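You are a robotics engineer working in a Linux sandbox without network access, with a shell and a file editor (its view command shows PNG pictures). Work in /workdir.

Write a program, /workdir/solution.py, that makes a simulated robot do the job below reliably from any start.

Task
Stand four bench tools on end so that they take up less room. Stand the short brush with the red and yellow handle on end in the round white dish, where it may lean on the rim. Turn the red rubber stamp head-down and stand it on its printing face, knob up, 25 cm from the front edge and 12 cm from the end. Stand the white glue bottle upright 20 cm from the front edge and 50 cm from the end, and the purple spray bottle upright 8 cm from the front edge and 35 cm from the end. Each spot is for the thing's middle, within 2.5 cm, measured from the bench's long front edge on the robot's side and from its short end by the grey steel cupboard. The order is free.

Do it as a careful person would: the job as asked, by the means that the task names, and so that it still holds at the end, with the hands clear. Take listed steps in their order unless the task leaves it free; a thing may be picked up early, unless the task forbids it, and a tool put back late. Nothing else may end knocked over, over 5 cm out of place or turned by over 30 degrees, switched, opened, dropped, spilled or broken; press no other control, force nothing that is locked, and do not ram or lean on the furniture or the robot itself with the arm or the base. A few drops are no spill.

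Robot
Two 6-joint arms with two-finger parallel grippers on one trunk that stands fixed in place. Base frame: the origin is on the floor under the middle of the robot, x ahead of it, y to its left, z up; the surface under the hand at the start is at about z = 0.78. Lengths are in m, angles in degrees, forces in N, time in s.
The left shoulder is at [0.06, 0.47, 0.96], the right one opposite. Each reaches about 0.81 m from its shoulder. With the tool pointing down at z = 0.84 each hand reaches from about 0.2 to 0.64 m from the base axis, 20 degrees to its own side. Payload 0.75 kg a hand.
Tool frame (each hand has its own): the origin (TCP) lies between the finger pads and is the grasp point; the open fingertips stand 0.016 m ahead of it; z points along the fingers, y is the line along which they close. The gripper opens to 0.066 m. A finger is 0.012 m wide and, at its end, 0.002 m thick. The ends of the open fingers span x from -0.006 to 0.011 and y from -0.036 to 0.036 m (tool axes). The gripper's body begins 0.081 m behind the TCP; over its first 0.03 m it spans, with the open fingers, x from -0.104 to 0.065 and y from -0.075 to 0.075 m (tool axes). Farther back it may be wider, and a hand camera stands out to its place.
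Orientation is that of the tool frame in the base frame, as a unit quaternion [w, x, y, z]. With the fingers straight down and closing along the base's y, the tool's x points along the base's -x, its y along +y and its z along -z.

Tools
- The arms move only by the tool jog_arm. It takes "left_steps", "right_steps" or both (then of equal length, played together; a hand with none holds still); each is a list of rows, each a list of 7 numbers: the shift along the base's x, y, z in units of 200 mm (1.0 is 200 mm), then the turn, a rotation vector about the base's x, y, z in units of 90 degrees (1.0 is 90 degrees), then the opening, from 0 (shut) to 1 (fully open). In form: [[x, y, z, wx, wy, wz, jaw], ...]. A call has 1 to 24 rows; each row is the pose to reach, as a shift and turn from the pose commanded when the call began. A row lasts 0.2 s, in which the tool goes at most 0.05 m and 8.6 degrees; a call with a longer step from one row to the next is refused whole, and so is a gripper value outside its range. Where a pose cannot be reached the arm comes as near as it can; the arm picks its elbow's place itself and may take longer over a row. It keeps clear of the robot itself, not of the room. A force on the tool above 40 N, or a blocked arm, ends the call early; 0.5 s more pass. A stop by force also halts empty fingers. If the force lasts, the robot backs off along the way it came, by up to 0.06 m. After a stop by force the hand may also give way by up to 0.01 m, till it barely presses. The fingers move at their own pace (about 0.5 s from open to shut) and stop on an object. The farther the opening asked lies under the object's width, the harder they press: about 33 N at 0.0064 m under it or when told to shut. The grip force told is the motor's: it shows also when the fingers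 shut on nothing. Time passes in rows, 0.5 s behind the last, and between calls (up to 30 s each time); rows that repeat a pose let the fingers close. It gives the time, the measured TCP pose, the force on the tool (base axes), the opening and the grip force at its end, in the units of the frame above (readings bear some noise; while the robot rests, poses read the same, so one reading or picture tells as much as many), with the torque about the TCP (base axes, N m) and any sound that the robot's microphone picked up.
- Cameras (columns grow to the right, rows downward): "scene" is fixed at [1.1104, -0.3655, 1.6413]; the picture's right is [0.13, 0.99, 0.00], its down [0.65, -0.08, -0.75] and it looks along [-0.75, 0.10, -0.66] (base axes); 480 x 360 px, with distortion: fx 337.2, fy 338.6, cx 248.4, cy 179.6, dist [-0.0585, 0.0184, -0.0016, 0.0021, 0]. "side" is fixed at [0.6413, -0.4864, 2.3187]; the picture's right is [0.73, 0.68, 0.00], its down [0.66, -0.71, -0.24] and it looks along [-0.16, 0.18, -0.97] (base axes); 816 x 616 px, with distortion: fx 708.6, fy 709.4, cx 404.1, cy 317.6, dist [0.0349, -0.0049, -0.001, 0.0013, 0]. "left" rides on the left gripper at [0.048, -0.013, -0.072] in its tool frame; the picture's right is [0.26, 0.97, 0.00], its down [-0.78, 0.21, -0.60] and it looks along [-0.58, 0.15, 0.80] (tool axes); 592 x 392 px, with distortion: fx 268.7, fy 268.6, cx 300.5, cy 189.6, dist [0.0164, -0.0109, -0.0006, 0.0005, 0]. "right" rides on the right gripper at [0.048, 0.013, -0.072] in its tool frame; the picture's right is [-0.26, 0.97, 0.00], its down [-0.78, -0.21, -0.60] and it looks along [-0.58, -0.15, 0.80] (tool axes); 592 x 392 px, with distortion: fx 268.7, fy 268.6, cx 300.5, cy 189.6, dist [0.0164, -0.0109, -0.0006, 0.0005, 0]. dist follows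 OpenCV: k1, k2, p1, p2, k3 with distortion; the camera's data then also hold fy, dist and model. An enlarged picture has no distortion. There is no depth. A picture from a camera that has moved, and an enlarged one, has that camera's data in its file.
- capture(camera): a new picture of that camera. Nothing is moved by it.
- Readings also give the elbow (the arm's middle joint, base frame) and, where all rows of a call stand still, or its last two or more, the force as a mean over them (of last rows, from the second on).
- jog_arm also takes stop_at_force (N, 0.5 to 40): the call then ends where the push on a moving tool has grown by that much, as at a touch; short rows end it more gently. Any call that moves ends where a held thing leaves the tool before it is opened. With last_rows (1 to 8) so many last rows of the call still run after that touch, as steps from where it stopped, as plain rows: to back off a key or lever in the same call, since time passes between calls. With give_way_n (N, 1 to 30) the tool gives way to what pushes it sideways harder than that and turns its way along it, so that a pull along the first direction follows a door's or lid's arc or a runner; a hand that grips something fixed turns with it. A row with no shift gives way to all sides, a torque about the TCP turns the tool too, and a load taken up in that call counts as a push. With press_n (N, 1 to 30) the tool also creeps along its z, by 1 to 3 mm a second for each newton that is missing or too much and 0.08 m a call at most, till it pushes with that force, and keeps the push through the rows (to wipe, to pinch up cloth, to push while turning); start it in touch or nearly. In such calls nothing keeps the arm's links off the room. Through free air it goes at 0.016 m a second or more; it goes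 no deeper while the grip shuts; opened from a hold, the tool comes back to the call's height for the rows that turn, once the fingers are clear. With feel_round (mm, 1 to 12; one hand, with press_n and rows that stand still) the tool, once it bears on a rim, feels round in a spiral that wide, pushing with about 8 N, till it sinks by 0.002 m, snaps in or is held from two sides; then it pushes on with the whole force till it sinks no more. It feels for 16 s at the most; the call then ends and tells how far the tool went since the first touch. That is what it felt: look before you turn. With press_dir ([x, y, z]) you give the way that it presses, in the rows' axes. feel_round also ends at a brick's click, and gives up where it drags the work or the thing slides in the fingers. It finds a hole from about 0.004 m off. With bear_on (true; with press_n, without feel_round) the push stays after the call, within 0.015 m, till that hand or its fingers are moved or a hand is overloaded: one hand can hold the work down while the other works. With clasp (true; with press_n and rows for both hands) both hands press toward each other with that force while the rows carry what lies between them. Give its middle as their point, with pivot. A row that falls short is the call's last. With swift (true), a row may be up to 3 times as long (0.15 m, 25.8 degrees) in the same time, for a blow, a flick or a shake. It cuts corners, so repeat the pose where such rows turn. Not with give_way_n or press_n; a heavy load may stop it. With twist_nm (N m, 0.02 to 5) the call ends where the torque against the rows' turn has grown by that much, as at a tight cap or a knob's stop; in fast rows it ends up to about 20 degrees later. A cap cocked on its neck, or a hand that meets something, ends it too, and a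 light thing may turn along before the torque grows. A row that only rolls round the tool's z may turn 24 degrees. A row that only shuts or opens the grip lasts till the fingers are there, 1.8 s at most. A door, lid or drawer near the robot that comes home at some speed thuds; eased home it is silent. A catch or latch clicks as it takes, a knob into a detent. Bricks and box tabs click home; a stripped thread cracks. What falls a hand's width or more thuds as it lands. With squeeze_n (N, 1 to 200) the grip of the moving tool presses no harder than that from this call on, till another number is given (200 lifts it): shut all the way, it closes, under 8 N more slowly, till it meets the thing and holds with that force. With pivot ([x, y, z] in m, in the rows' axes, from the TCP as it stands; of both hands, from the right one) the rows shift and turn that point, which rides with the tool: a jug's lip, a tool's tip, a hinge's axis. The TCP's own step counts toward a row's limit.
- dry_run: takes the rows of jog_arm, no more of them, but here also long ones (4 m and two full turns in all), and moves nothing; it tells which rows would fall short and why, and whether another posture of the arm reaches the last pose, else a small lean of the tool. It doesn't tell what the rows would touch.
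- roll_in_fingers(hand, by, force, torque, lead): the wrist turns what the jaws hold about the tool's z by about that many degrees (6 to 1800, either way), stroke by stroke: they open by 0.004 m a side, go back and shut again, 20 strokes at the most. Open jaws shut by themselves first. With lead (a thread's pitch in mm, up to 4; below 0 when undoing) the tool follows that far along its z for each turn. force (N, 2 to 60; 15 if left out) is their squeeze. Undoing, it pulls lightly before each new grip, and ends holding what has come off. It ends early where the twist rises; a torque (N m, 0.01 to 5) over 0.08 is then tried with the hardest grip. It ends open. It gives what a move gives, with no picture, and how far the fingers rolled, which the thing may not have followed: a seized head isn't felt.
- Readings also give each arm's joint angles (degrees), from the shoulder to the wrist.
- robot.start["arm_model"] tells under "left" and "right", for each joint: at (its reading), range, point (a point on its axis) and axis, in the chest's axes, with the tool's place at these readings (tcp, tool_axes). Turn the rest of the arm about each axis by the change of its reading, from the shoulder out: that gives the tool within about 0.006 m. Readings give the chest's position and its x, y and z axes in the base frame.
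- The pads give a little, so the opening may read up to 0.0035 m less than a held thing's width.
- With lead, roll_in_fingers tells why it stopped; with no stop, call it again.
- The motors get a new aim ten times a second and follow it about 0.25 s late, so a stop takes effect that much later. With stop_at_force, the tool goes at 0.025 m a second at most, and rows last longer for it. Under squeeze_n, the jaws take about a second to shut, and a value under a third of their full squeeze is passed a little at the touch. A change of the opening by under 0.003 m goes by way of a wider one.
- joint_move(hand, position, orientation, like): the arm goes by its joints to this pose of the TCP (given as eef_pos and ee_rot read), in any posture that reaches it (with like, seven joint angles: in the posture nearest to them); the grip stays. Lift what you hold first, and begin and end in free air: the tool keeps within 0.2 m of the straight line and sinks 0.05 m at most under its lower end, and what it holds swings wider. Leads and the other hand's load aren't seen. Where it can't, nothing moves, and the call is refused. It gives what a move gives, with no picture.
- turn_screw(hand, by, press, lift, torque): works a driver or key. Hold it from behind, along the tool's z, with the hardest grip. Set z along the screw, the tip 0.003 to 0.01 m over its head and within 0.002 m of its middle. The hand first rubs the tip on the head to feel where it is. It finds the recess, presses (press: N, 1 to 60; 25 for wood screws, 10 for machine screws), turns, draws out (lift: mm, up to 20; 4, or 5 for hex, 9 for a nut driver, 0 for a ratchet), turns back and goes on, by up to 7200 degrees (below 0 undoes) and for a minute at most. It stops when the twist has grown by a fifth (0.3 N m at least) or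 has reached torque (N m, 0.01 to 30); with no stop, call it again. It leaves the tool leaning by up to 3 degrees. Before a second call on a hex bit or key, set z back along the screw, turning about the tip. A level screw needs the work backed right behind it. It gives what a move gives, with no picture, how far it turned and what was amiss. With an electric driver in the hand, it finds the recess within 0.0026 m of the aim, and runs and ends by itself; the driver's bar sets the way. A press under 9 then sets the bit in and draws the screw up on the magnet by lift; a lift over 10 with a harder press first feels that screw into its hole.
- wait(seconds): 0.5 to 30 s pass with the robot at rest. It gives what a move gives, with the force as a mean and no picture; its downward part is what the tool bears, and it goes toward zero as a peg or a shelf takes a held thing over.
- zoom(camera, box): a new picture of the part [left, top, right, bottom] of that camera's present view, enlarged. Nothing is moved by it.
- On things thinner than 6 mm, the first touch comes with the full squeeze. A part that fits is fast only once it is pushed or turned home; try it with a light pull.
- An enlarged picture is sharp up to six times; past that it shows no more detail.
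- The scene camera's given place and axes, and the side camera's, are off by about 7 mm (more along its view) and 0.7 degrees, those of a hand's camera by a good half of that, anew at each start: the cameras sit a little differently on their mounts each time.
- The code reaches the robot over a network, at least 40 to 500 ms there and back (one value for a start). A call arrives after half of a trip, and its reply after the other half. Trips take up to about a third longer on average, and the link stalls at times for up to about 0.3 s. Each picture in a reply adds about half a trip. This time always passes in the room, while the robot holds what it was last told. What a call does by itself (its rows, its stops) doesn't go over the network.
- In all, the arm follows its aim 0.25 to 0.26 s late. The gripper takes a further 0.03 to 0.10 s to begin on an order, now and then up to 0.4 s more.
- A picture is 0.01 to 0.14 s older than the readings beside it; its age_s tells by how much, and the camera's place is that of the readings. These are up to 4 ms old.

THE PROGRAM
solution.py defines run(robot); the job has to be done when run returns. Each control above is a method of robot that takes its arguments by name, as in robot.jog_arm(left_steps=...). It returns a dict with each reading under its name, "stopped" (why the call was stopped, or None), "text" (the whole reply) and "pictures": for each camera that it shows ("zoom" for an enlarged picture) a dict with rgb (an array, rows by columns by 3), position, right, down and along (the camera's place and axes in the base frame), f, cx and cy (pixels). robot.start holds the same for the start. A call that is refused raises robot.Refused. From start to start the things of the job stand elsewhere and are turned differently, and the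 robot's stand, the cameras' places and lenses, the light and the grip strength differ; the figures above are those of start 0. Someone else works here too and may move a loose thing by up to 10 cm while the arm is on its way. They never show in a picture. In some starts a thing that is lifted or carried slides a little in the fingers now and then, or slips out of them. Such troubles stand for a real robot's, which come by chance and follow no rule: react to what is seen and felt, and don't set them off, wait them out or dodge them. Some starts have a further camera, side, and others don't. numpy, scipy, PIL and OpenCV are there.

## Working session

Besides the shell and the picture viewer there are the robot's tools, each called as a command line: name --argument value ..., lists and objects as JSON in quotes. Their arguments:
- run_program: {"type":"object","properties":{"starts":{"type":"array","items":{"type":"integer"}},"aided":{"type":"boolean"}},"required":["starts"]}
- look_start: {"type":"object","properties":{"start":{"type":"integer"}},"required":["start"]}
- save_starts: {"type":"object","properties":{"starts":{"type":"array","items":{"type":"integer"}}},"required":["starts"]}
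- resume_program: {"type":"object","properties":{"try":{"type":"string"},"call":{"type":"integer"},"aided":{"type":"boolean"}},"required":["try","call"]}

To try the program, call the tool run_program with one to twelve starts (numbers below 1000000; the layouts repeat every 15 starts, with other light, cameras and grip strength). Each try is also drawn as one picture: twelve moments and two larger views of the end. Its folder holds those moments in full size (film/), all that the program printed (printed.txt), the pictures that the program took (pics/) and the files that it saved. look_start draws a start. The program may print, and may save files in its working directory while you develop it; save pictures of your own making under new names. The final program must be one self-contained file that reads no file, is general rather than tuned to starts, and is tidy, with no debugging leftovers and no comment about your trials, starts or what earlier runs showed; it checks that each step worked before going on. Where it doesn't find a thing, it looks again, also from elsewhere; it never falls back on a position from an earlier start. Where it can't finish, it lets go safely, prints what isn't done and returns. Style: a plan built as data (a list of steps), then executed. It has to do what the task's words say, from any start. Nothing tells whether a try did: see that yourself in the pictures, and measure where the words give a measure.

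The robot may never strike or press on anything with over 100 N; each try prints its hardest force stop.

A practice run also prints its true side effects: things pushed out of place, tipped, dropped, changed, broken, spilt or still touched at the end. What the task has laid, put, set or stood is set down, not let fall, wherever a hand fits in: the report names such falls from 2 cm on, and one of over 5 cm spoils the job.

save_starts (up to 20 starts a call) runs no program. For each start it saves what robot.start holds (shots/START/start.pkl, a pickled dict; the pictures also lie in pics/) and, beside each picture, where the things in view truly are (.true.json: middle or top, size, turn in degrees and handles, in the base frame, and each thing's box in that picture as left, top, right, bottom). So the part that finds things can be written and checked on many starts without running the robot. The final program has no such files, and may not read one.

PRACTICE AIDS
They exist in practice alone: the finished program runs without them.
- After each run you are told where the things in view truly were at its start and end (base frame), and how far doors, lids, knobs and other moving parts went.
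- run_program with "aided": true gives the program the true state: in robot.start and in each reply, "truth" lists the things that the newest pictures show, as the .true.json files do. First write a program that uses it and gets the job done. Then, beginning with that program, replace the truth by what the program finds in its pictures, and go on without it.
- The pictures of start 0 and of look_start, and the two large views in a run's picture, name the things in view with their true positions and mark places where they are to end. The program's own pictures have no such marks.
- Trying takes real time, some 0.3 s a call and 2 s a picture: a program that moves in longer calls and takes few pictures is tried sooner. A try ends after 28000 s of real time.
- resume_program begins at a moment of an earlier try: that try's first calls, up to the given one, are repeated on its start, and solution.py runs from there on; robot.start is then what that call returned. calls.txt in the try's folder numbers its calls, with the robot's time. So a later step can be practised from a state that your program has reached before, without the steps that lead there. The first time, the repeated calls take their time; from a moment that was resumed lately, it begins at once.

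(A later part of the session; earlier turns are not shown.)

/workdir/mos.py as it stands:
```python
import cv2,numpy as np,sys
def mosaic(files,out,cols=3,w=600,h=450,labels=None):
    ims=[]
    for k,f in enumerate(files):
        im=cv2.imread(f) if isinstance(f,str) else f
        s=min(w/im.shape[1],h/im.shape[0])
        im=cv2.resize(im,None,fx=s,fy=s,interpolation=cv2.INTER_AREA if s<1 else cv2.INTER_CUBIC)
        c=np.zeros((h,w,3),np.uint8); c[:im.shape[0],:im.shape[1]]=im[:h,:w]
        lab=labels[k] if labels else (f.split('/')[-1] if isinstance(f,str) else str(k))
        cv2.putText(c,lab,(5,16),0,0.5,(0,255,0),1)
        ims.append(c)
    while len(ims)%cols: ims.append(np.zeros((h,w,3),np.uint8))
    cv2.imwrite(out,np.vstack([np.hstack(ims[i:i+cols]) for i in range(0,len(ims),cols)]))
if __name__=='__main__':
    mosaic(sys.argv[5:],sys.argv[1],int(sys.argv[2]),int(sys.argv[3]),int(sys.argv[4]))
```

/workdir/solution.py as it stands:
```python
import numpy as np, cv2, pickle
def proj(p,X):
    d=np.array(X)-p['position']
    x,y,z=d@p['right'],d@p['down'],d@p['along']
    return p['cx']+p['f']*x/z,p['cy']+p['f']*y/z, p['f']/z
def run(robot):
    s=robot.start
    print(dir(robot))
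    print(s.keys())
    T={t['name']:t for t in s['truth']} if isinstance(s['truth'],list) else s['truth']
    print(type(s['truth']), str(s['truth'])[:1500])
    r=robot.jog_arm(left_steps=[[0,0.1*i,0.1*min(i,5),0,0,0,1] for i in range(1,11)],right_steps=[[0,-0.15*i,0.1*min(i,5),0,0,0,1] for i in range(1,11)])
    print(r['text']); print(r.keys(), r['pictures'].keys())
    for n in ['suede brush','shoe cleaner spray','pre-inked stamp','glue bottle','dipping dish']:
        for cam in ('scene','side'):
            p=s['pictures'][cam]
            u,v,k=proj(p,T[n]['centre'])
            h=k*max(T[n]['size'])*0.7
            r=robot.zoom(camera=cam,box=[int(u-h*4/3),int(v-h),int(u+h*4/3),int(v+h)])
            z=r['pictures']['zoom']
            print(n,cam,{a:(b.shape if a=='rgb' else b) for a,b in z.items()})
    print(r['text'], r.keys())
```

View /workdir/v/a.png

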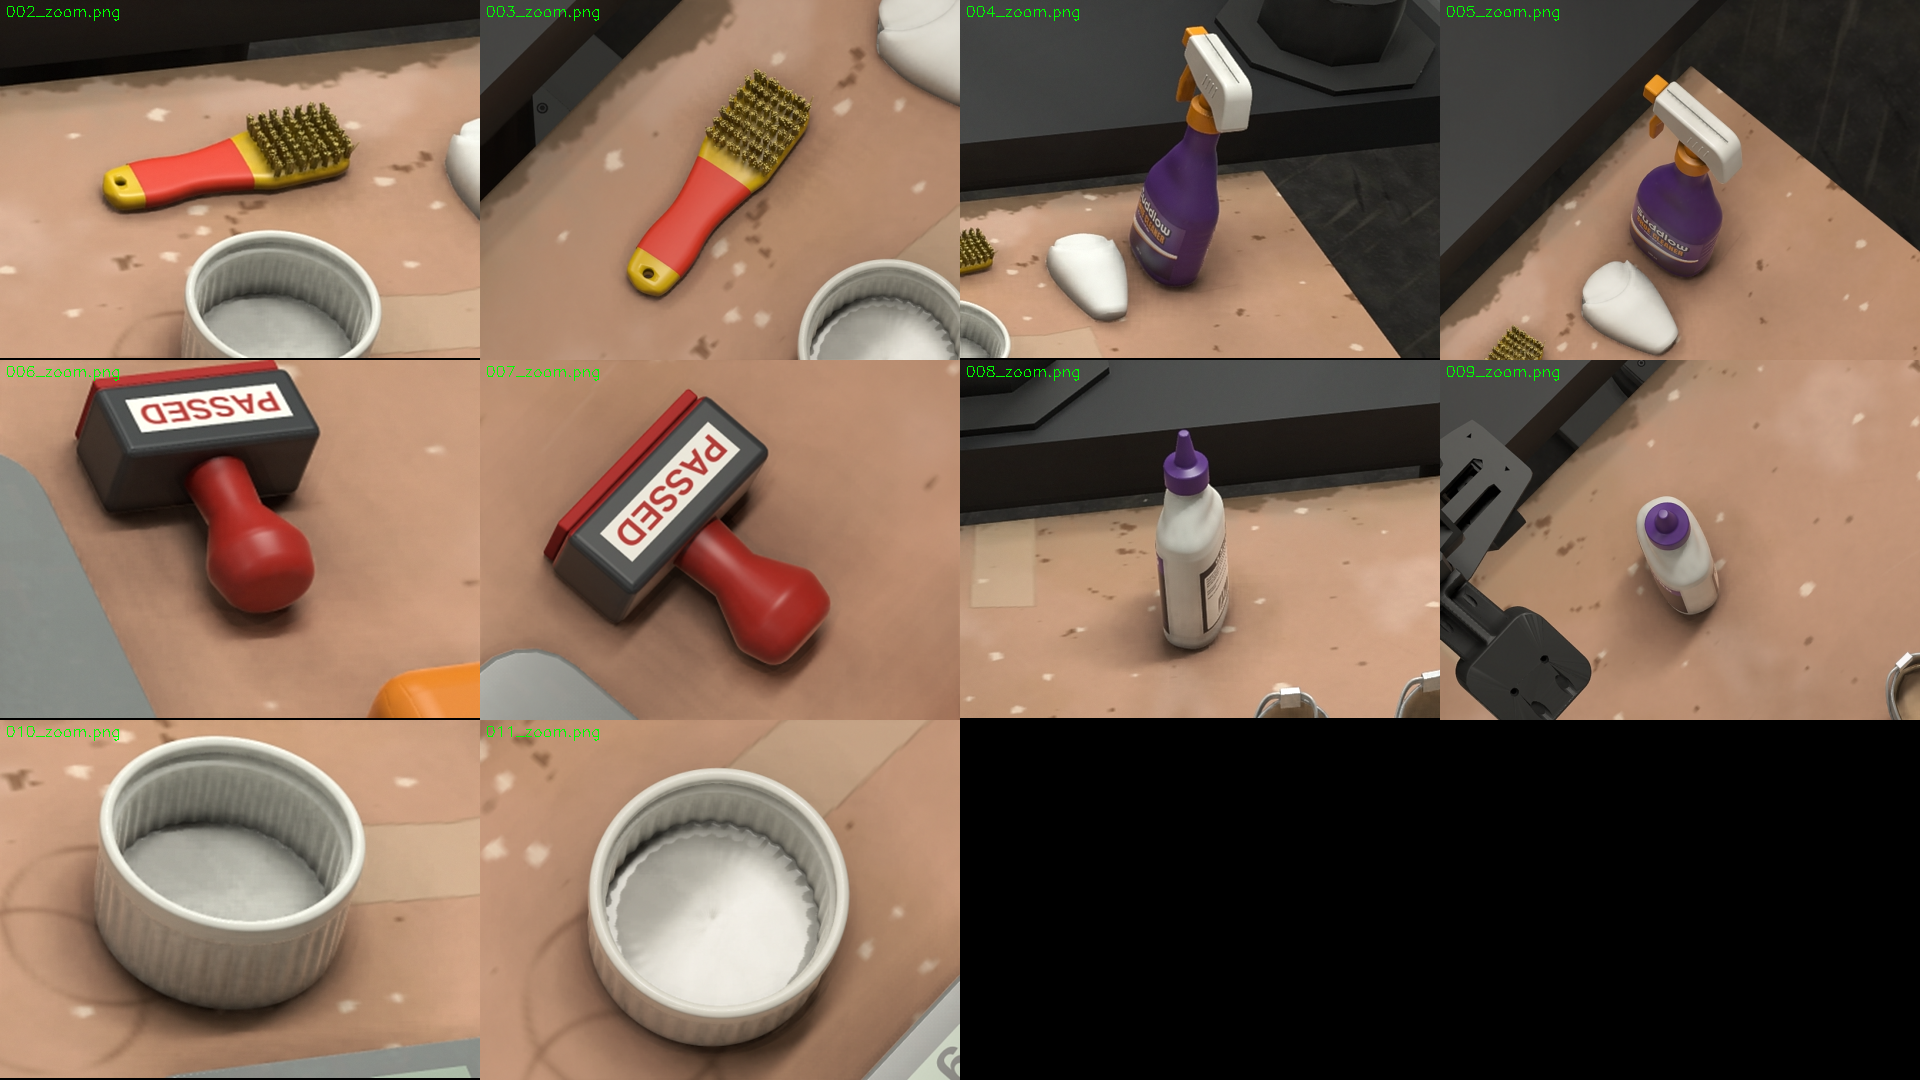

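View /workdir/runs/003_start0/film.png

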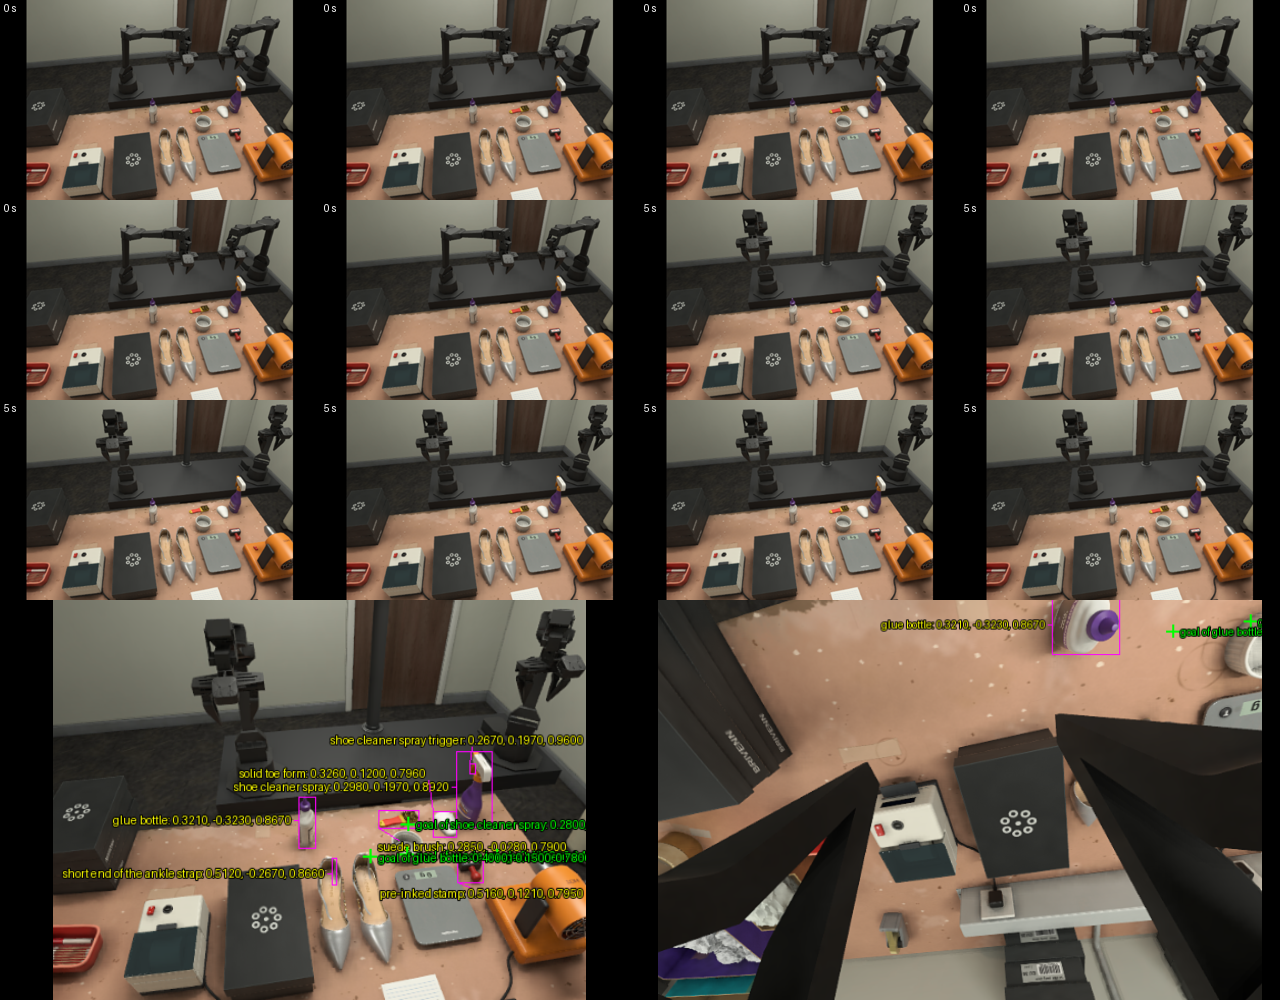

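```bash
cd /workdir; cat > /tmp/k.py <<'E'
import pickle,numpy as np
from scipy.spatial.transform import Rotation as Rot
np.set_printoptions(precision=4,suppress=True)
for st in (0,7):
  s=pickle.load(open(f'shots/{st}/start.pkl','rb'))
  for h in ('left','right'):
    m=s['arm_model'][h]
    P=np.array(m['point']);A=np.array(m['axis']);at=np.array(m['at'])
    R=np.eye(3);t=np.zeros(3)
    print(h)
    for i in range(7):
        if np.linalg.norm(A[i])<.5: continue
        a=R@A[i];p=R@P[i]+t
        print(i,p,a)
        Ri=Rot.from_rotvec(-np.radians(at[i])*a/np.linalg.norm(a)).as_matrix()
        R=Ri@R;t=Ri@(t-p)+p
    print(R@m['tcp']+t); print((R@np.array(m['tool_axes']).T).T)
E
python3 /tmp/k.py; python3 - <<'E'
import pickle,numpy as np
for i in range(35):
    s=pickle.load(open(f'/workdir/shots/{i}/start.pkl','rb'))
    print(i,[(c,p['rgb'].shape[:2],round(p['f']),p['model']) for c,p in s['pictures'].items() if c!='right'], s['pictures']['scene']['position'].round(2))
E
```

```text
left
0 [ 0.06   0.47  -0.048] [ 0.  0. -1.]
1 [0.06 0.47 0.  ] [-0.  1.  0.]
3 [0.1195 0.47   0.3   ] [-0.  1. -0.]
4 [0.1195 0.47   0.5   ] [ 0.0001 -0.     -1.    ]
5 [0.1195 0.47   0.6   ] [ 0.  1. -0.]
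6 [0.1195 0.47   0.7048] [ 0.0001 -0.0001 -1.    ]
[0.1195 0.4701 0.7998]
[[ 1.     -0.0007  0.001 ]
 [ 0.0008  1.     -0.0001]
 [-0.0009  0.0001  1.    ]]
right
0 [ 0.06   -0.47   -0.0481] [0. 0. 1.]
1 [ 0.06 -0.47  0.  ] [-0.  1.  0.]
3 [ 0.1196 -0.47    0.3   ] [-0.  1.  0.]
4 [ 0.1195 -0.47    0.5   ] [-0.  0.  1.]
5 [ 0.1196 -0.47    0.6   ] [ 0.0001  1.     -0.    ]
6 [ 0.1197 -0.47    0.7047] [0. 0. 1.]
[ 0.1196 -0.47    0.7997]
[[ 1.      0.0008  0.0008]
 [-0.0007  1.     -0.0001]
 [-0.0008  0.      1.    ]]
left
0 [ 0.06   0.47  -0.048] [ 0.  0. -1.]
1 [0.06 0.47 0.  ] [0.0001 1.     0.    ]
3 [0.1196 0.47   0.3   ] [0.0001 1.     0.    ]
4 [0.1196 0.47   0.5   ] [-0.0001  0.     -1.    ]
5 [0.1196 0.47   0.6   ] [-0.  1. -0.]
6 [0.1196 0.4701 0.7047] [ 0.  0. -1.]
[0.1195 0.47   0.7997]
[[ 1.     -0.0008  0.0008]
 [ 0.0009  1.      0.    ]
 [-0.0008 -0.      1.    ]]
right
0 [ 0.06   -0.47   -0.0481] [0. 0. 1.]
1 [ 0.06 -0.47  0.  ] [0.0001 1.0001 0.    ]
3 [ 0.1196 -0.47    0.3   ] [0.0001 1.0001 0.    ]
4 [ 0.1195 -0.47    0.4999] [-0.0001 -0.      1.    ]
5 [ 0.1196 -0.47    0.6   ] [ 0.      1.0001 -0.    ]
6 [ 0.1196 -0.47    0.7047] [-0.0001  0.      1.    ]
[ 0.1196 -0.47    0.7997]
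[[ 1.      0.0008  0.0009]
 [-0.0007  1.     -0.    ]
 [-0.0009  0.      1.    ]]
0 [('scene', (360, 480), 337, 'radial'), ('left', (392, 592), 269, 'radial'), ('side', (616, 816), 709, 'radial')] [ 1.11 -0.37  1.64]
1 [('scene', (360, 480), 354, 'radial'), ('left', (392, 592), 269, 'radial'), ('side', (616, 816), 633, 'radial')] [ 1.14 -0.41  1.59]
2 [('scene', (360, 480), 350, 'radial'), ('left', (392, 592), 269, 'radial'), ('side', (616, 816), 514, 'radial')] [ 0.91 -0.33  1.83]
3 [('scene', (360, 480), 382, 'radial'), ('left', (392, 592), 269, 'radial'), ('side', (616, 816), 578, 'radial')] [0.85 0.17 1.76]
4 [('scene', (360, 480), 327, 'radial'), ('left', (392, 592), 269, 'radial'), ('side', (616, 816), 669, 'radial')] [ 0.88 -0.78  1.69]
5 [('scene', (360, 480), 353, 'radial'), ('left', (392, 592), 269, 'radial'), ('side', (616, 816), 557, 'radial')] [ 1.03 -0.28  1.73]
6 [('scene', (360, 480), 355, 'radial'), ('left', (392, 592), 269, 'radial'), ('side', (616, 816), 834, 'radial')] [ 1.14 -0.49  1.62]
7 [('scene', (360, 480), 385, 'radial'), ('left', (392, 592), 269, 'radial'), ('side', (616, 816), 650, 'radial')] [ 0.85 -0.94  2.07]
8 [('scene', (360, 480), 343, 'radial'), ('left', (392, 592), 269, 'radial'), ('side', (616, 816), 432, 'radial')] [ 1.03 -0.17  1.73]
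9 [('scene', (360, 480), 364, 'radial'), ('left', (392, 592), 269, 'radial'), ('side', (616, 816), 639, 'radial')] [ 1.   -0.48  1.7 ]
10 [('scene', (360, 480), 346, 'radial'), ('left', (392, 592), 269, 'radial'), ('side', (616, 816), 834, 'radial')] [ 0.96 -0.73  1.69]
11 [('scene', (360, 480), 362, 'radial'), ('left', (392, 592), 269, 'radial'), ('side', (616, 816), 458, 'radial')] [ 0.92 -0.35  1.84]
12 [('scene', (360, 480), 372, 'radial'), ('left', (392, 592), 269, 'radial'), ('side', (616, 816), 573, 'radial')] [ 1.08 -0.6   1.66]
13 [('scene', (360, 480), 383, 'radial'), ('left', (392, 592), 269, 'radial'), ('side', (616, 816), 616, 'radial')] [1.05 0.18 1.63]
14 [('scene', (360, 480), 348, 'radial'), ('left', (392, 592), 269, 'radial'), ('side', (616, 816), 479, 'radial')] [ 0.98 -0.05  1.75]
15 [('scene', (360, 480), 341, 'radial'), ('left', (392, 592), 269, 'radial'), ('side', (616, 816), 571, 'radial')] [ 1.06 -0.36  1.7 ]
16 [('scene', (360, 480), 468, 'radial'), ('left', (392, 592), 269, 'radial'), ('side', (616, 816), 488, 'radial')] [1.13 0.11 1.49]
17 [('scene', (360, 480), 306, 'radial'), ('left', (392, 592), 269, 'radial'), ('side', (616, 816), 625, 'radial')] [ 0.83 -0.77  1.74]
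18 [('scene', (360, 480), 332, 'radial'), ('left', (392, 592), 269, 'radial'), ('side', (616, 816), 613, 'radial')] [ 0.94 -0.85  1.58]
19 [('scene', (360, 480), 373, 'radial'), ('left', (392, 592), 269, 'radial'), ('side', (616, 816), 467, 'radial')] [0.86 0.03 1.82]
20 [('scene', (360, 480), 348, 'radial'), ('left', (392, 592), 269, 'radial'), ('side', (616, 816), 670, 'radial')] [ 0.91 -0.19  1.82]
21 [('scene', (360, 480), 361, 'radial'), ('left', (392, 592), 269, 'radial'), ('side', (616, 816), 786, 'radial')] [ 1.15 -0.55  1.58]
22 [('scene', (360, 480), 370, 'radial'), ('left', (392, 592), 269, 'radial'), ('side', (616, 816), 445, 'radial')] [ 1.09 -0.7   1.5 ]
23 [('scene', (360, 480), 342, 'radial'), ('left', (392, 592), 269, 'radial'), ('side', (616, 816), 459, 'radial')] [ 1.02 -0.21  1.74]
24 [('scene', (360, 480), 430, 'radial'), ('left', (392, 592), 269, 'radial'), ('side', (616, 816), 834, 'radial')] [ 1.04 -0.79  2.02]
25 [('scene', (360, 480), 324, 'radial'), ('left', (392, 592), 269, 'radial'), ('side', (616, 816), 632, 'radial')] [ 0.95 -0.8   1.65]
26 [('scene', (360, 480), 438, 'radial'), ('left', (392, 592), 269, 'radial'), ('side', (616, 816), 751, 'radial')] [0.84 0.42 1.66]
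27 [('scene', (360, 480), 424, 'radial'), ('left', (392, 592), 269, 'radial'), ('side', (616, 816), 446, 'radial')] [0.83 0.38 1.66]
28 [('scene', (360, 480), 363, 'radial'), ('left', (392, 592), 269, 'radial'), ('side', (616, 816), 474, 'radial')] [ 1.16 -0.23  1.65]
29 [('scene', (360, 480), 318, 'radial'), ('left', (392, 592), 269, 'radial'), ('side', (616, 816), 614, 'radial')] [ 0.87 -0.85  1.64]
30 [('scene', (360, 480), 276, 'radial'), ('left', (392, 592), 269, 'radial'), ('side', (616, 816), 834, 'radial')] [ 0.55 -0.84  1.82]
31 [('scene', (360, 480), 371, 'radial'), ('left', (392, 592), 269, 'radial'), ('side', (616, 816), 834, 'radial')] [ 0.99 -0.18  1.76]
32 [('scene', (360, 480), 342, 'radial'), ('left', (392, 592), 269, 'radial'), ('side', (616, 816), 645, 'radial')] [ 1.01 -0.23  1.75]
33 [('scene', (360, 480), 424, 'radial'), ('left', (392, 592), 269, 'radial'), ('side', (616, 816), 648, 'radial')] [ 0.98 -0.75  2.11]
34 [('scene', (360, 480), 346, 'radial'), ('left', (392, 592), 269, 'radial'), ('side', (616, 816), 456, 'radial')] [ 1.05 -0.44  1.69]
```

save_starts --starts '[1001,2002,3003,4004,5005,6006,7007,8008,9009,10010,123456,234567,345678,456789,567890,678901,789012,890123,901234,999999]'

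```text
shots/1001: start.pkl, pics/000_scene.true.json, pics/000_right.true.json, pics/000_left.true.json, pics/000_side.true.json
shots/2002: start.pkl, pics/000_scene.true.json, pics/000_right.true.json, pics/000_left.true.json, pics/000_side.true.json
shots/3003: start.pkl, pics/000_scene.true.json, pics/000_right.true.json, pics/000_left.true.json, pics/000_side.true.json
shots/4004: start.pkl, pics/000_scene.true.json, pics/000_right.true.json, pics/000_left.true.json, pics/000_side.true.json
shots/5005: start.pkl, pics/000_scene.true.json, pics/000_right.true.json, pics/000_left.true.json, pics/000_side.true.json
shots/6006: start.pkl, pics/000_scene.true.json, pics/000_right.true.json, pics/000_left.true.json, pics/000_side.true.json
shots/7007: start.pkl, pics/000_scene.true.json, pics/000_right.true.json, pics/000_left.true.json, pics/000_side.true.json
shots/8008: start.pkl, pics/000_scene.true.json, pics/000_right.true.json, pics/000_left.true.json, pics/000_side.true.json
shots/9009: start.pkl, pics/000_scene.true.json, pics/000_right.true.json, pics/000_left.true.json, pics/000_side.true.json
shots/10010: start.pkl, pics/000_scene.true.json, pics/000_right.true.json, pics/000_left.true.json, pics/000_side.true.json
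shots/123456: start.pkl, pics/000_scene.true.json, pics/000_right.true.json, pics/000_left.true.json, pics/000_side.true.json
shots/234567: start.pkl, pics/000_scene.true.json, pics/000_right.true.json, pics/000_left.true.json, pics/000_side.true.json
shots/345678: start.pkl, pics/000_scene.true.json, pics/000_right.true.json, pics/000_left.true.json, pics/000_side.true.json
shots/456789: start.pkl, pics/000_scene.true.json, pics/000_right.true.json, pics/000_left.true.json, pics/000_side.true.json
shots/567890: start.pkl, pics/000_scene.true.json, pics/000_right.true.json, pics/000_left.true.json, pics/000_side.true.json
shots/678901: start.pkl, pics/000_scene.true.json, pics/000_right.true.json, pics/000_left.true.json, pics/000_side.true.json
shots/789012: start.pkl, pics/000_scene.true.json, pics/000_right.true.json, pics/000_left.true.json, pics/000_side.true.json
shots/890123: start.pkl, pics/000_scene.true.json, pics/000_right.true.json, pics/000_left.true.json, pics/000_side.true.json
shots/901234: start.pkl, pics/000_scene.true.json, pics/000_right.true.json, pics/000_left.true.json, pics/000_side.true.json
shots/999999: start.pkl, pics/000_scene.true.json, pics/000_right.true.json, pics/000_left.true.json, pics/000_side.true.json
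```

```bash
mkdir -p /workdir/dev; cd /workdir; cat > dev/base0.py <<'E'
import numpy as np, cv2, pickle
from scipy.spatial.transform import Rotation as Rot
np.set_printoptions(precision=4,suppress=True,linewidth=160)
def rx(a): return Rot.from_rotvec([np.radians(a),0,0]).as_matrix()
def ry(a): return Rot.from_rotvec([0,np.radians(a),0]).as_matrix()
def rz(a): return Rot.from_rotvec([0,0,np.radians(a)]).as_matrix()
def rv(R): return Rot.from_matrix(R).as_rotvec()
def ex(w): return Rot.from_rotvec(w).as_matrix()
def quat(q): return Rot.from_quat([q[1],q[2],q[3],q[0]]).as_matrix()
DOWN=ry(180)
def tool(heading,tilt,roll): return rz(heading)@ry(180-tilt)@rz(roll)
SH={'left':np.array([0.06,0.47,0.96]),'right':np.array([0.06,-0.47,0.96])}
SG={'left':-1,'right':1}
def fk(h,q):
    s=SG[h]
    R=rz(s*q[0])@ry(q[1]); e=SH[h]+R@[0.0596,0,0.3]
    R=R@ry(q[2]); w=e+R@[0,0,0.3]
    R=R@rz(s*q[3])@ry(q[4])@rz(s*q[5])
    return w+R@[0,0,0.1997],R
def ik(h,p,R):
    s=SG[h]; w=p-R[:,2]*0.1997-SH[h]
    a=np.degrees(np.arctan2(w[1],w[0])); r=np.hypot(w[0],w[1]); d=np.linalg.norm(w)
    L=np.hypot(0.0596,0.3); off=np.degrees(np.arctan2(0.0596,0.3))
    c=(d*d-L*L-0.09)/(2*L*0.3)
    if abs(c)>1: return []
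    b=np.arccos(c)
    q2=np.degrees(np.arctan2(r,w[2])-np.arctan2(0.3*np.sin(b),L+0.3*np.cos(b)))-off
    q3=np.degrees(b)+off
    M=(rz(a)@ry(q2+q3)).T@R
    out=[]
    for f in (1,-1):
        q5=f*np.degrees(np.arccos(np.clip(M[2,2],-1,1)))
        q4=np.degrees(np.arctan2(f*M[1,2],f*M[0,2])); q6=np.degrees(np.arctan2(f*M[2,1],-f*M[2,0]))
        q=np.array([s*a,q2,q3,s*q4,q5,s*q6])
        if np.all(q>[-175,-104,2,-175,-105,-175]) and np.all(q<[175,70,178,175,126,175]): out.append(q)
    return out
class Arm:
    def __init__(s,bot,h):
        s.bot=bot;s.h=h;s.p,s.R=s.read();s.jaw=1.0
    def read(s): 
        r=s.bot.last; return np.array(r[s.h+'_eef_pos']),quat(r[s.h+'_ee_rot'])
    def q(s): return np.delete(np.array(s.bot.last[s.h+'_joint angles']),2)
    def play(s,poses,jaw=None,**kw):
        if jaw is not None: s.jaw=jaw
        for i in range(0,len(poses),18):
            ch=poses[i:i+18]
            rows=[[*map(float,(p-s.p)/0.2),*map(float,rv(R@s.R.T)/(np.pi/2)),float(s.jaw)] for p,R in ch]
            r=s.bot.note(s.bot.robot.jog_arm(**{s.h+'_steps':rows},**kw))
            if r['stopped']:
                print('STOP',r['stopped']); s.p,s.R=s.read(); return r
            s.p,s.R=ch[-1]
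        return r
    def line(s,p,R=None,step=0.04,hold=0,**kw):
        p=np.array(p,float); R=s.R if R is None else R
        w=rv(R@s.R.T); n=int(max(np.linalg.norm(p-s.p)/step,np.degrees(np.linalg.norm(w))/8))+1
        return s.play([(s.p+(p-s.p)*k/n,ex(w*k/n)@s.R) for k in range(1,n+1)]+[(p,R)]*hold,**kw)
    def joints(s,q,**kw):
        q0=min(ik(s.h,s.p,s.R),key=lambda c:np.abs(c-s.q()).sum())
        n=1
        while True:
            P=[fk(s.h,q0+(q-q0)*k/n) for k in range(n+1)]
            if all(np.linalg.norm(a[0]-b[0])<0.045 and np.linalg.norm(rv(a[1]@b[1].T))<np.radians(8) for a,b in zip(P,P[1:])): break
            n+=1
        return s.play(P[1:],**kw)
    def goto(s,p,R,**kw):
        c=ik(s.h,np.array(p,float),R)
        if not c: print('no ik',p); return None
        return s.joints(min(c,key=lambda c:np.abs(c-s.q()).sum()),**kw)
    def grip(s,jaw,n=4,**kw): return s.play([(s.p,s.R)]*n,jaw=jaw,**kw)
    def show(s,tag=''):
        p,R=s.read(); r=s.bot.last
        print(tag,s.h,'p',p,'err mm',((p-s.p)*1e3).round(1),'deg',np.degrees(rv(R@s.R.T)).round(1),'q',s.q(),'F',r[s.h+'_ft_force'],'w',r[s.h+'_grip_width'],r[s.h+'_finger_force'])
class Bot:
    def __init__(s,robot):
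        s.robot=robot;s.last=robot.start;s.log=[]
        s.truth={}
        s.note(robot.start)
        s.left=Arm(s,'left');s.right=Arm(s,'right')
        s.cams=robot.start['pictures']
    def note(s,r):
        if 'left_eef_pos' in r: s.last=r
        for t in r.get('truth',[]) or []: s.truth[t['name']]=t
        return r
    def keep(s,pic,cam,tag):
        s.log.append(dict(tag=tag,cam=cam,pic=pic,read={k:v for k,v in s.last.items() if k not in('pictures','text')},truth=dict(s.truth)))
        return pic
    def cap(s,cam,tag=''):
        r=s.note(s.robot.capture(camera=cam)); return s.keep(r['pictures'][cam],cam,tag)
    def zoom(s,cam,X,half,tag=''):
        p=s.cams[cam]; d=np.array(X)-p['position']; z=d@p['along']
        u,v=p['cx']+p['f']*(d@p['right'])/z,p['cy']+p['f']*(d@p['down'])/z; h=half*p['f']/z
        H,W=p['rgb'].shape[:2]; w=h*W/H
        u=np.clip(u,w,W-w);v=np.clip(v,h,H-h)
        r=s.note(s.robot.zoom(camera=cam,box=[int(u-w),int(v-h),int(u+w),int(v+h)]))
        return s.keep(r['pictures']['zoom'],cam,tag)
    def save(s): pickle.dump(dict(start=s.robot.start,log=s.log),open('log.pkl','wb'))
E
cat > dev/e1.py <<'E'
def run(robot):
    import os,time; print(os.getcwd()); t0=time.time()
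    b=Bot(robot); L,R=b.left,b.right
    for a in (L,R):
        print(fk(a.h,a.q())[0]-a.p)
        a.line(a.p+[0,0,1.12-a.p[2]]); a.show()
        a.joints(np.array([-20,-30,90,0,100,0.])); a.show('park')
    for cam in ('scene','side'):
        b.cap(cam,'full')
        b.zoom(cam,[0.4,0.0,0.8],0.36,'wide')
        for y in (-0.3,-0.03,0.24): b.zoom(cam,[0.38,y,0.78],0.17,'tile')
    for a,sy in ((L,1),(R,-1)):
        for (x,y,z,hd,tl,ro) in [(0.25,0.2*sy,1.1,-50*sy,0,0),(0.25,0.05*sy,1.08,-60*sy,0,60*sy),(0.35,0.1*sy,1.08,-50*sy,20,0),(0.35,0.1*sy,1.08,-50*sy,20,180-10),(0.35,0.1*sy,1.08,-50*sy,20,90),(0.35,0.1*sy,1.08,-50*sy,20,-90),
              (0.4,0.0,1.05,-50*sy,45,-170),(0.4,0.0,1.05,-50*sy,20,0),(0.38,-0.03,0.92,-50*sy,10,0),(0.38,-0.03,0.92,-50*sy,10,60),(0.38,-0.03,1.1,-50*sy,20,0),(0.25,0.2*sy,1.1,-50*sy,0,0)]:
            if a.goto([x,y,z],tool(hd,tl,ro)) is None: continue
            a.show(); b.cap(a.h,'hand')
            if z==1.08:
                for cam in ('scene','side'): b.zoom(cam,a.p-a.R[:,2]*0.08,0.14,'gripper')
        a.joints(np.array([-20,-30,90,0,100,0.]))
    b.save(); print('real',time.time()-t0)
E
cat dev/base0.py dev/e1.py > solution.py
```

```text
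(no output)
```

run_program --starts '[0]' --aided true

```text
start 0: the program ran to its end; ended at 100 s after 89 calls; force stops 0; side effects: none; picture: runs/005_start0/film.png
truly, at the start (base frame, m): suede brush middle [0.285, -0.028, 0.79], turned 98.0 degrees; dip dish top [0.413, -0.041, 0.788], turned -18.0 degrees; shoe cleaner spray middle [0.298, 0.197, 0.892], turned 0.0 degrees; bench end top [0.37, 0.11, 0.78], turned -90.0 degrees; pre-inked stamp middle [0.516, 0.121, 0.795], turned -91.0 degrees; glue bottle middle [0.321, -0.323, 0.867], turned -21.0 degrees; packing strip top [0.34, -0.47, 0.78], turned -90.0 degrees; shoe cleaner spray trigger middle [0.267, 0.197, 0.96], turned to -0.0 degrees (shut 0.0, open 20.0); solid toe form middle [0.326, 0.12, 0.796], turned -90.0 degrees; short end of the ankle strap middle [0.511, -0.179, 0.866]; short end of the ankle strap middle [0.512, -0.267, 0.866]; dipping dish middle [0.413, -0.041, 0.803], turned -18.0 degrees; ankle strap middle [0.548, -0.212, 0.843]; ankle strap middle [0.544, -0.303, 0.841]; silver left shoe ankle chain middle [0.569, -0.219, 0.827], turned to 0.0 degrees (shut -70.0, open 70.0); parcel scale tare button middle [0.514, -0.07, 0.799], slid to -0.0 (shut 0.0, open 0.002)
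truly, at the end (base frame, m): suede brush middle [0.285, -0.028, 0.79], turned 98.0 degrees; dip dish top [0.413, -0.041, 0.788], turned -18.0 degrees; shoe cleaner spray middle [0.298, 0.197, 0.892], turned 0.0 degrees; bench end top [0.37, 0.11, 0.78], turned -90.0 degrees; pre-inked stamp middle [0.516, 0.121, 0.795], turned -91.0 degrees; glue bottle middle [0.321, -0.323, 0.867], turned -21.0 degrees; packing strip top [0.34, -0.47, 0.78], turned -90.0 degrees; shoe cleaner spray trigger middle [0.267, 0.197, 0.96], turned to -0.0 degrees (shut 0.0, open 20.0)
truly, parts that move: shoe cleaner spray trigger turns from 0 (shut) to 20 (open) degrees: -0 at the start, -0 to -0 on the way, -0 at the end; silver left shoe ankle chain turns from -70 (shut) to 70 (open) degrees: 0 at the start, 0 to 0 on the way, 0 at the end; parcel scale tare button slides from 0 (shut) to 2 (open) mm: -0 at the start, -0 to -0 on the way, -0 at the end; silver right shoe ankle chain turns from -70 (shut) to 70 (open) degrees: 0 at the start, 0 to 0 on the way, 0 at the end; blower switch turns from -12 (shut) to 12 (open) degrees: -12 at the start, -12 to -12 on the way, -12 at the end; heat dial turns from -45 (shut) to 45 (open) degrees: -45 at the start, -45 to -45 on the way, -45 at the end; blower head turns from -30 (shut) to 25 (open) degrees: -0 at the start, -0 to -0 on the way, -0 at the end
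9, 1.7] w 0.0661 0.1
 left p [ 0.4314 -0.0699  1.183 ] err mm [ 31.4 -69.9 133. ] deg [-87.1  56.9  76.9] q [ 55.6  19.9  72.3 176.4  -5.8 -52.4] F [3.5, -6.9, 6.5] w 0.0661 0.0
 left p [ 0.4122 -0.0977  1.0602] err mm [ 32.2 -67.7 140.2] deg [-78.2  45.9  92.8] q [ 59.3  26.9  78.7 116.8  -4.2   9.4] F [-0.2, -1.2, 1.6] w 0.0661 0.0
 left p [ 0.4089 -0.0994  1.0578] err mm [ 28.9 -69.4 137.8] deg [-67.3  96.7 133.8] q [ 59.1  26.9  79.2 118.2  -2.3   6.5] F [-2.4, 0.1, 2.2] w 0.0661 0.0
no ik [0.38, -0.03, 1.1]
 left p [0.2822 0.1223 1.2268] err mm [ 32.2 -77.7 126.8] deg [-91.4  -8.2 150.5] q [ 82.8   1.2  77.3 117.7 -91.5  20.5] F [1.2, 1.1, -7.0] w 0.0661 0.0
 right p [ 0.2485 -0.2044  1.1035] err mm [-1.5 -4.4  3.5] deg [ 0.4  0.7 -0.2] q [54.1 -5.8 88.3  0.8 97.7  4.5] F [-7.5, -10.7, -8.7] w 0.0661 0.1
 right p [ 0.2487 -0.0534  1.0808] err mm [-1.3 -3.4  0.8] deg [-0.4  1.3 -0.4] q [ 65.2  22.1  55.4   1.1 103.5 -54.2] F [-9.0, -20.3, -11.8] w 0.0661 0.1
 right p [ 0.3507 -0.0971  1.0694] err mm [  0.7   2.9 -10.6] deg [-0.7  1.6  0.8] q [52.   9.8 77.7  0.3 74.1  1.2] F [12.1, 15.0, 7.3] w 0.0661 0.1
 right p [ 0.3487 -0.1009  1.0733] err mm [-1.3 -0.9 -6.7] deg [-2.6  0.8  0.2] q [ 52.7   9.6  77.   -1.7  75.8 172.4] F [-6.8, -7.2, -8.5] w 0.0661 0.0
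 right p [ 0.351  -0.0983  1.0711] err mm [ 1.   1.7 -8.9] deg [-1.4  0.2 -0.8] q [52.7  9.6 77.7 -2.  74.  93.5] F [8.3, 10.8, 4.8] w 0.0661 0.1
 right p [ 0.3487 -0.102   1.0768] err mm [-1.3 -2.  -3.2] deg [-1.1  2.2 -0.2] q [ 51.7   9.3  76.7   0.3  76.2 -87.9] F [-8.9, -11.1, -9.2] w 0.0661 0.0
 right p [ 0.3998 -0.0025  1.0534] err mm [-0.2 -2.5  3.4] deg [-1.2  0.8 -1.1] q [  55.6   16.6   79.6   -7.4   40.6 -159.7] F [2.9, 3.3, 6.1] w 0.0661 0.1
 right p [ 0.3986 -0.0006  1.0478] err mm [-1.4 -0.6 -2.2] deg [-0.   0.5  0.8] q [54.5 34.1 44.2 -0.9 82.1  3.7] F [-10.5, -13.8, -6.1] w 0.0661 0.1
 right p [ 0.3797 -0.0302  0.9124] err mm [-0.3 -0.2 -7.6] deg [-0.5  1.1  0.2] q [54.  34.7 67.4 -0.1 69.1  3.8] F [9.7, 13.9, 2.6] w 0.0661 0.1
 right p [ 0.3784 -0.0329  0.905 ] err mm [ -1.6  -2.9 -15. ] deg [-1.4  0.7  0.3] q [54.3 34.7 68.9 -1.  67.9 64.1] F [6.4, 8.1, -2.5] w 0.0661 0.0
 right p [ 0.3812 -0.0267  1.0773] err mm [  1.2   3.3 -22.7] deg [-1.6  2.  -0.3] q [54.4 28.8 47.  -0.9 86.8  4.6] F [8.7, 10.7, 1.7] w 0.0661 0.0
 right p [ 0.2509 -0.1947  1.0984] err mm [ 0.9  5.3 -1.6] deg [0.1 0.6 0.3] q [55.  -4.1 87.4  0.5 97.   4.7] F [8.8, 10.3, 6.3] w 0.0661 0.2
real 140.33225631713867
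```

```bash
cd /workdir; d=$(ls -d runs/* | tail -1); ls $d; cat $d/printed.txt
```

```text
calls.txt
film
film.png
log.pkl
pics
printed.txt
solution.py
/workdir/runs/005_start0
[0.0002 0.0002 0.0003]
 left p [0.2606 0.1273 1.1215] err mm [-0.8  1.2  1.5] deg [-0.3 -0.1  0. ] q [ 59.6   9.4  66.1   0.1 104.8  59.5] F [-8.0, 13.5, -10.4] w 0.0661 0.0
park left p [0.2789 0.5497 1.2156] err mm [3.  1.1 3.6] deg [-1.3  0.1 -0.3] q [-21.5 -28.8  88.3   1.7 101.1  -1. ] F [6.5, 2.0, 12.4] w 0.0661 0.0
[ 0.      0.     -0.0003]
 right p [ 0.3115 -0.169   1.1206] err mm [-1.  -1.5  0.6] deg [ 0.1 -0.1  0. ] q [ 50.1   8.2  67.9   0.1 104.2  50. ] F [-11.0, -13.2, -11.6] w 0.0661 0.0
park right p [ 0.2784 -0.5497  1.215 ] err mm [ 2.5 -1.1  3. ] deg [0.8 0.1 0.4] q [-21.1 -29.   88.6   1.2 100.9  -0.9] F [7.3, -2.4, 12.1] w 0.0661 0.1
 left p [0.2493 0.2039 1.1045] err mm [-0.7  3.9  4.5] deg [-0.3  1.   0.2] q [54.  -5.6 87.9  1.1 98.   4.3] F [-6.8, 8.2, -5.7] w 0.0661 0.0
 left p [0.2502 0.051  1.0812] err mm [0.2 1.  1.2] deg [0.6 1.4 0.3] q [ 65.2  22.9  54.    0.9 104.2 -54.4] F [-7.0, 16.8, -8.7] w 0.0661 0.0
 left p [0.3511 0.0981 1.0687] err mm [  1.1  -1.9 -11.3] deg [ 1.   1.8 -0.7] q [51.8 10.  77.4  0.4 74.7  1.2] F [10.9, -14.8, 6.3] w 0.0661 0.0
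 left p [0.3509 0.1004 1.0787] err mm [ 0.9  0.4 -1.3] deg [2.  0.8 1. ] q [  52.5    9.8   75.7   -1.8   76.5 -166.5] F [5.3, -5.2, 5.7] w 0.0661 0.0
 left p [0.3501 0.1002 1.0789] err mm [ 0.1  0.2 -1.1] deg [ 1.6  1.6 -0.7] q [ 52.    9.8  75.7  -0.2  76.7 -88.7] F [0.2, -2.0, 2.6] w 0.0661 0.0
 left p [0.3513 0.099  1.0696] err mm [  1.3  -1.  -10.4] deg [ 1.6  0.2 -0. ] q [52.5  9.4 78.2 -1.5 73.7 92.4] F [5.9, -5.8, -0.6] w 0.0661 0.0
 left p [ 0.3824 -0.014   1.0687] err mm [-17.6 -14.   18.7] deg [-3.6 -6.2 -6.6] q [ 57.1  13.6  85.  175.5 -29.9  -8. ] F [5.2, -7.9, 1.7] w 0.0661 0.1
 left p [ 0.4314 -0.0699  1.183 ] err mm [ 31.4 -69.9 133. ] deg [-87.1  56.9  76.9] q [ 55.6  19.9  72.3 176.4  -5.8 -52.4] F [3.5, -6.9, 6.5] w 0.0661 0.0
 left p [ 0.4122 -0.0977  1.0602] err mm [ 32.2 -67.7 140.2] deg [-78.2  45.9  92.8] q [ 59.3  26.9  78.7 116.8  -4.2   9.4] F [-0.2, -1.2, 1.6] w 0.0661 0.0
 left p [ 0.4089 -0.0994  1.0578] err mm [ 28.9 -69.4 137.8] deg [-67.3  96.7 133.8] q [ 59.1  26.9  79.2 118.2  -2.3   6.5] F [-2.4, 0.1, 2.2] w 0.0661 0.0
no ik [0.38, -0.03, 1.1]
 left p [0.2822 0.1223 1.2268] err mm [ 32.2 -77.7 126.8] deg [-91.4  -8.2 150.5] q [ 82.8   1.2  77.3 117.7 -91.5  20.5] F [1.2, 1.1, -7.0] w 0.0661 0.0
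 right p [ 0.2485 -0.2044  1.1035] err mm [-1.5 -4.4  3.5] deg [ 0.4  0.7 -0.2] q [54.1 -5.8 88.3  0.8 97.7  4.5] F [-7.5, -10.7, -8.7] w 0.0661 0.1
 right p [ 0.2487 -0.0534  1.0808] err mm [-1.3 -3.4  0.8] deg [-0.4  1.3 -0.4] q [ 65.2  22.1  55.4   1.1 103.5 -54.2] F [-9.0, -20.3, -11.8] w 0.0661 0.1
 right p [ 0.3507 -0.0971  1.0694] err mm [  0.7   2.9 -10.6] deg [-0.7  1.6  0.8] q [52.   9.8 77.7  0.3 74.1  1.2] F [12.1, 15.0, 7.3] w 0.0661 0.1
 right p [ 0.3487 -0.1009  1.0733] err mm [-1.3 -0.9 -6.7] deg [-2.6  0.8  0.2] q [ 52.7   9.6  77.   -1.7  75.8 172.4] F [-6.8, -7.2, -8.5] w 0.0661 0.0
 right p [ 0.351  -0.0983  1.0711] err mm [ 1.   1.7 -8.9] deg [-1.4  0.2 -0.8] q [52.7  9.6 77.7 -2.  74.  93.5] F [8.3, 10.8, 4.8] w 0.0661 0.1
 right p [ 0.3487 -0.102   1.0768] err mm [-1.3 -2.  -3.2] deg [-1.1  2.2 -0.2] q [ 51.7   9.3  76.7   0.3  76.2 -87.9] F [-8.9, -11.1, -9.2] w 0.0661 0.0
 right p [ 0.3998 -0.0025  1.0534] err mm [-0.2 -2.5  3.4] deg [-1.2  0.8 -1.1] q [  55.6   16.6   79.6   -7.4   40.6 -159.7] F [2.9, 3.3, 6.1] w 0.0661 0.1
 right p [ 0.3986 -0.0006  1.0478] err mm [-1.4 -0.6 -2.2] deg [-0.   0.5  0.8] q [54.5 34.1 44.2 -0.9 82.1  3.7] F [-10.5, -13.8, -6.1] w 0.0661 0.1
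 right p [ 0.3797 -0.0302  0.9124] err mm [-0.3 -0.2 -7.6] deg [-0.5  1.1  0.2] q [54.  34.7 67.4 -0.1 69.1  3.8] F [9.7, 13.9, 2.6] w 0.0661 0.1
 right p [ 0.3784 -0.0329  0.905 ] err mm [ -1.6  -2.9 -15. ] deg [-1.4  0.7  0.3] q [54.3 34.7 68.9 -1.  67.9 64.1] F [6.4, 8.1, -2.5] w 0.0661 0.0
 right p [ 0.3812 -0.0267  1.0773] err mm [  1.2   3.3 -22.7] deg [-1.6  2.  -0.3] q [54.4 28.8 47.  -0.9 86.8  4.6] F [8.7, 10.7, 1.7] w 0.0661 0.0
 right p [ 0.2509 -0.1947  1.0984] err mm [ 0.9  5.3 -1.6] deg [0.1 0.6 0.3] q [55.  -4.1 87.4  0.5 97.   4.7] F [8.8, 10.3, 6.3] w 0.0661 0.2
real 140.33225631713867
```

```bash
cd /workdir; cat > dev/lg.py <<'E'
import pickle,sys,numpy as np,cv2
sys.path.insert(0,'/workdir')
from mos import mosaic
def load(run): return pickle.load(open(f'/workdir/runs/{run}/log.pkl','rb'))
def show(log,sel,out,cols=3,w=600,h=400):
    idx=[i for i,e in enumerate(log) if sel(e)] if callable(sel) else sel
    mosaic([log[i]['pic']['rgb'][:,:,::-1].copy() for i in idx],out,cols,w,h,[f"{i} {log[i]['cam']} {log[i]['tag']}" for i in idx])
E
python3 -c "
from dev.lg import *
L=load('005_start0')['log']
show(L,lambda e:e['cam']=='right','v/a.png',3,592,392)
show(L,lambda e:e['tag']=='gripper','v/b.png',2,640,480)
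"
```

```text
(no output)
```

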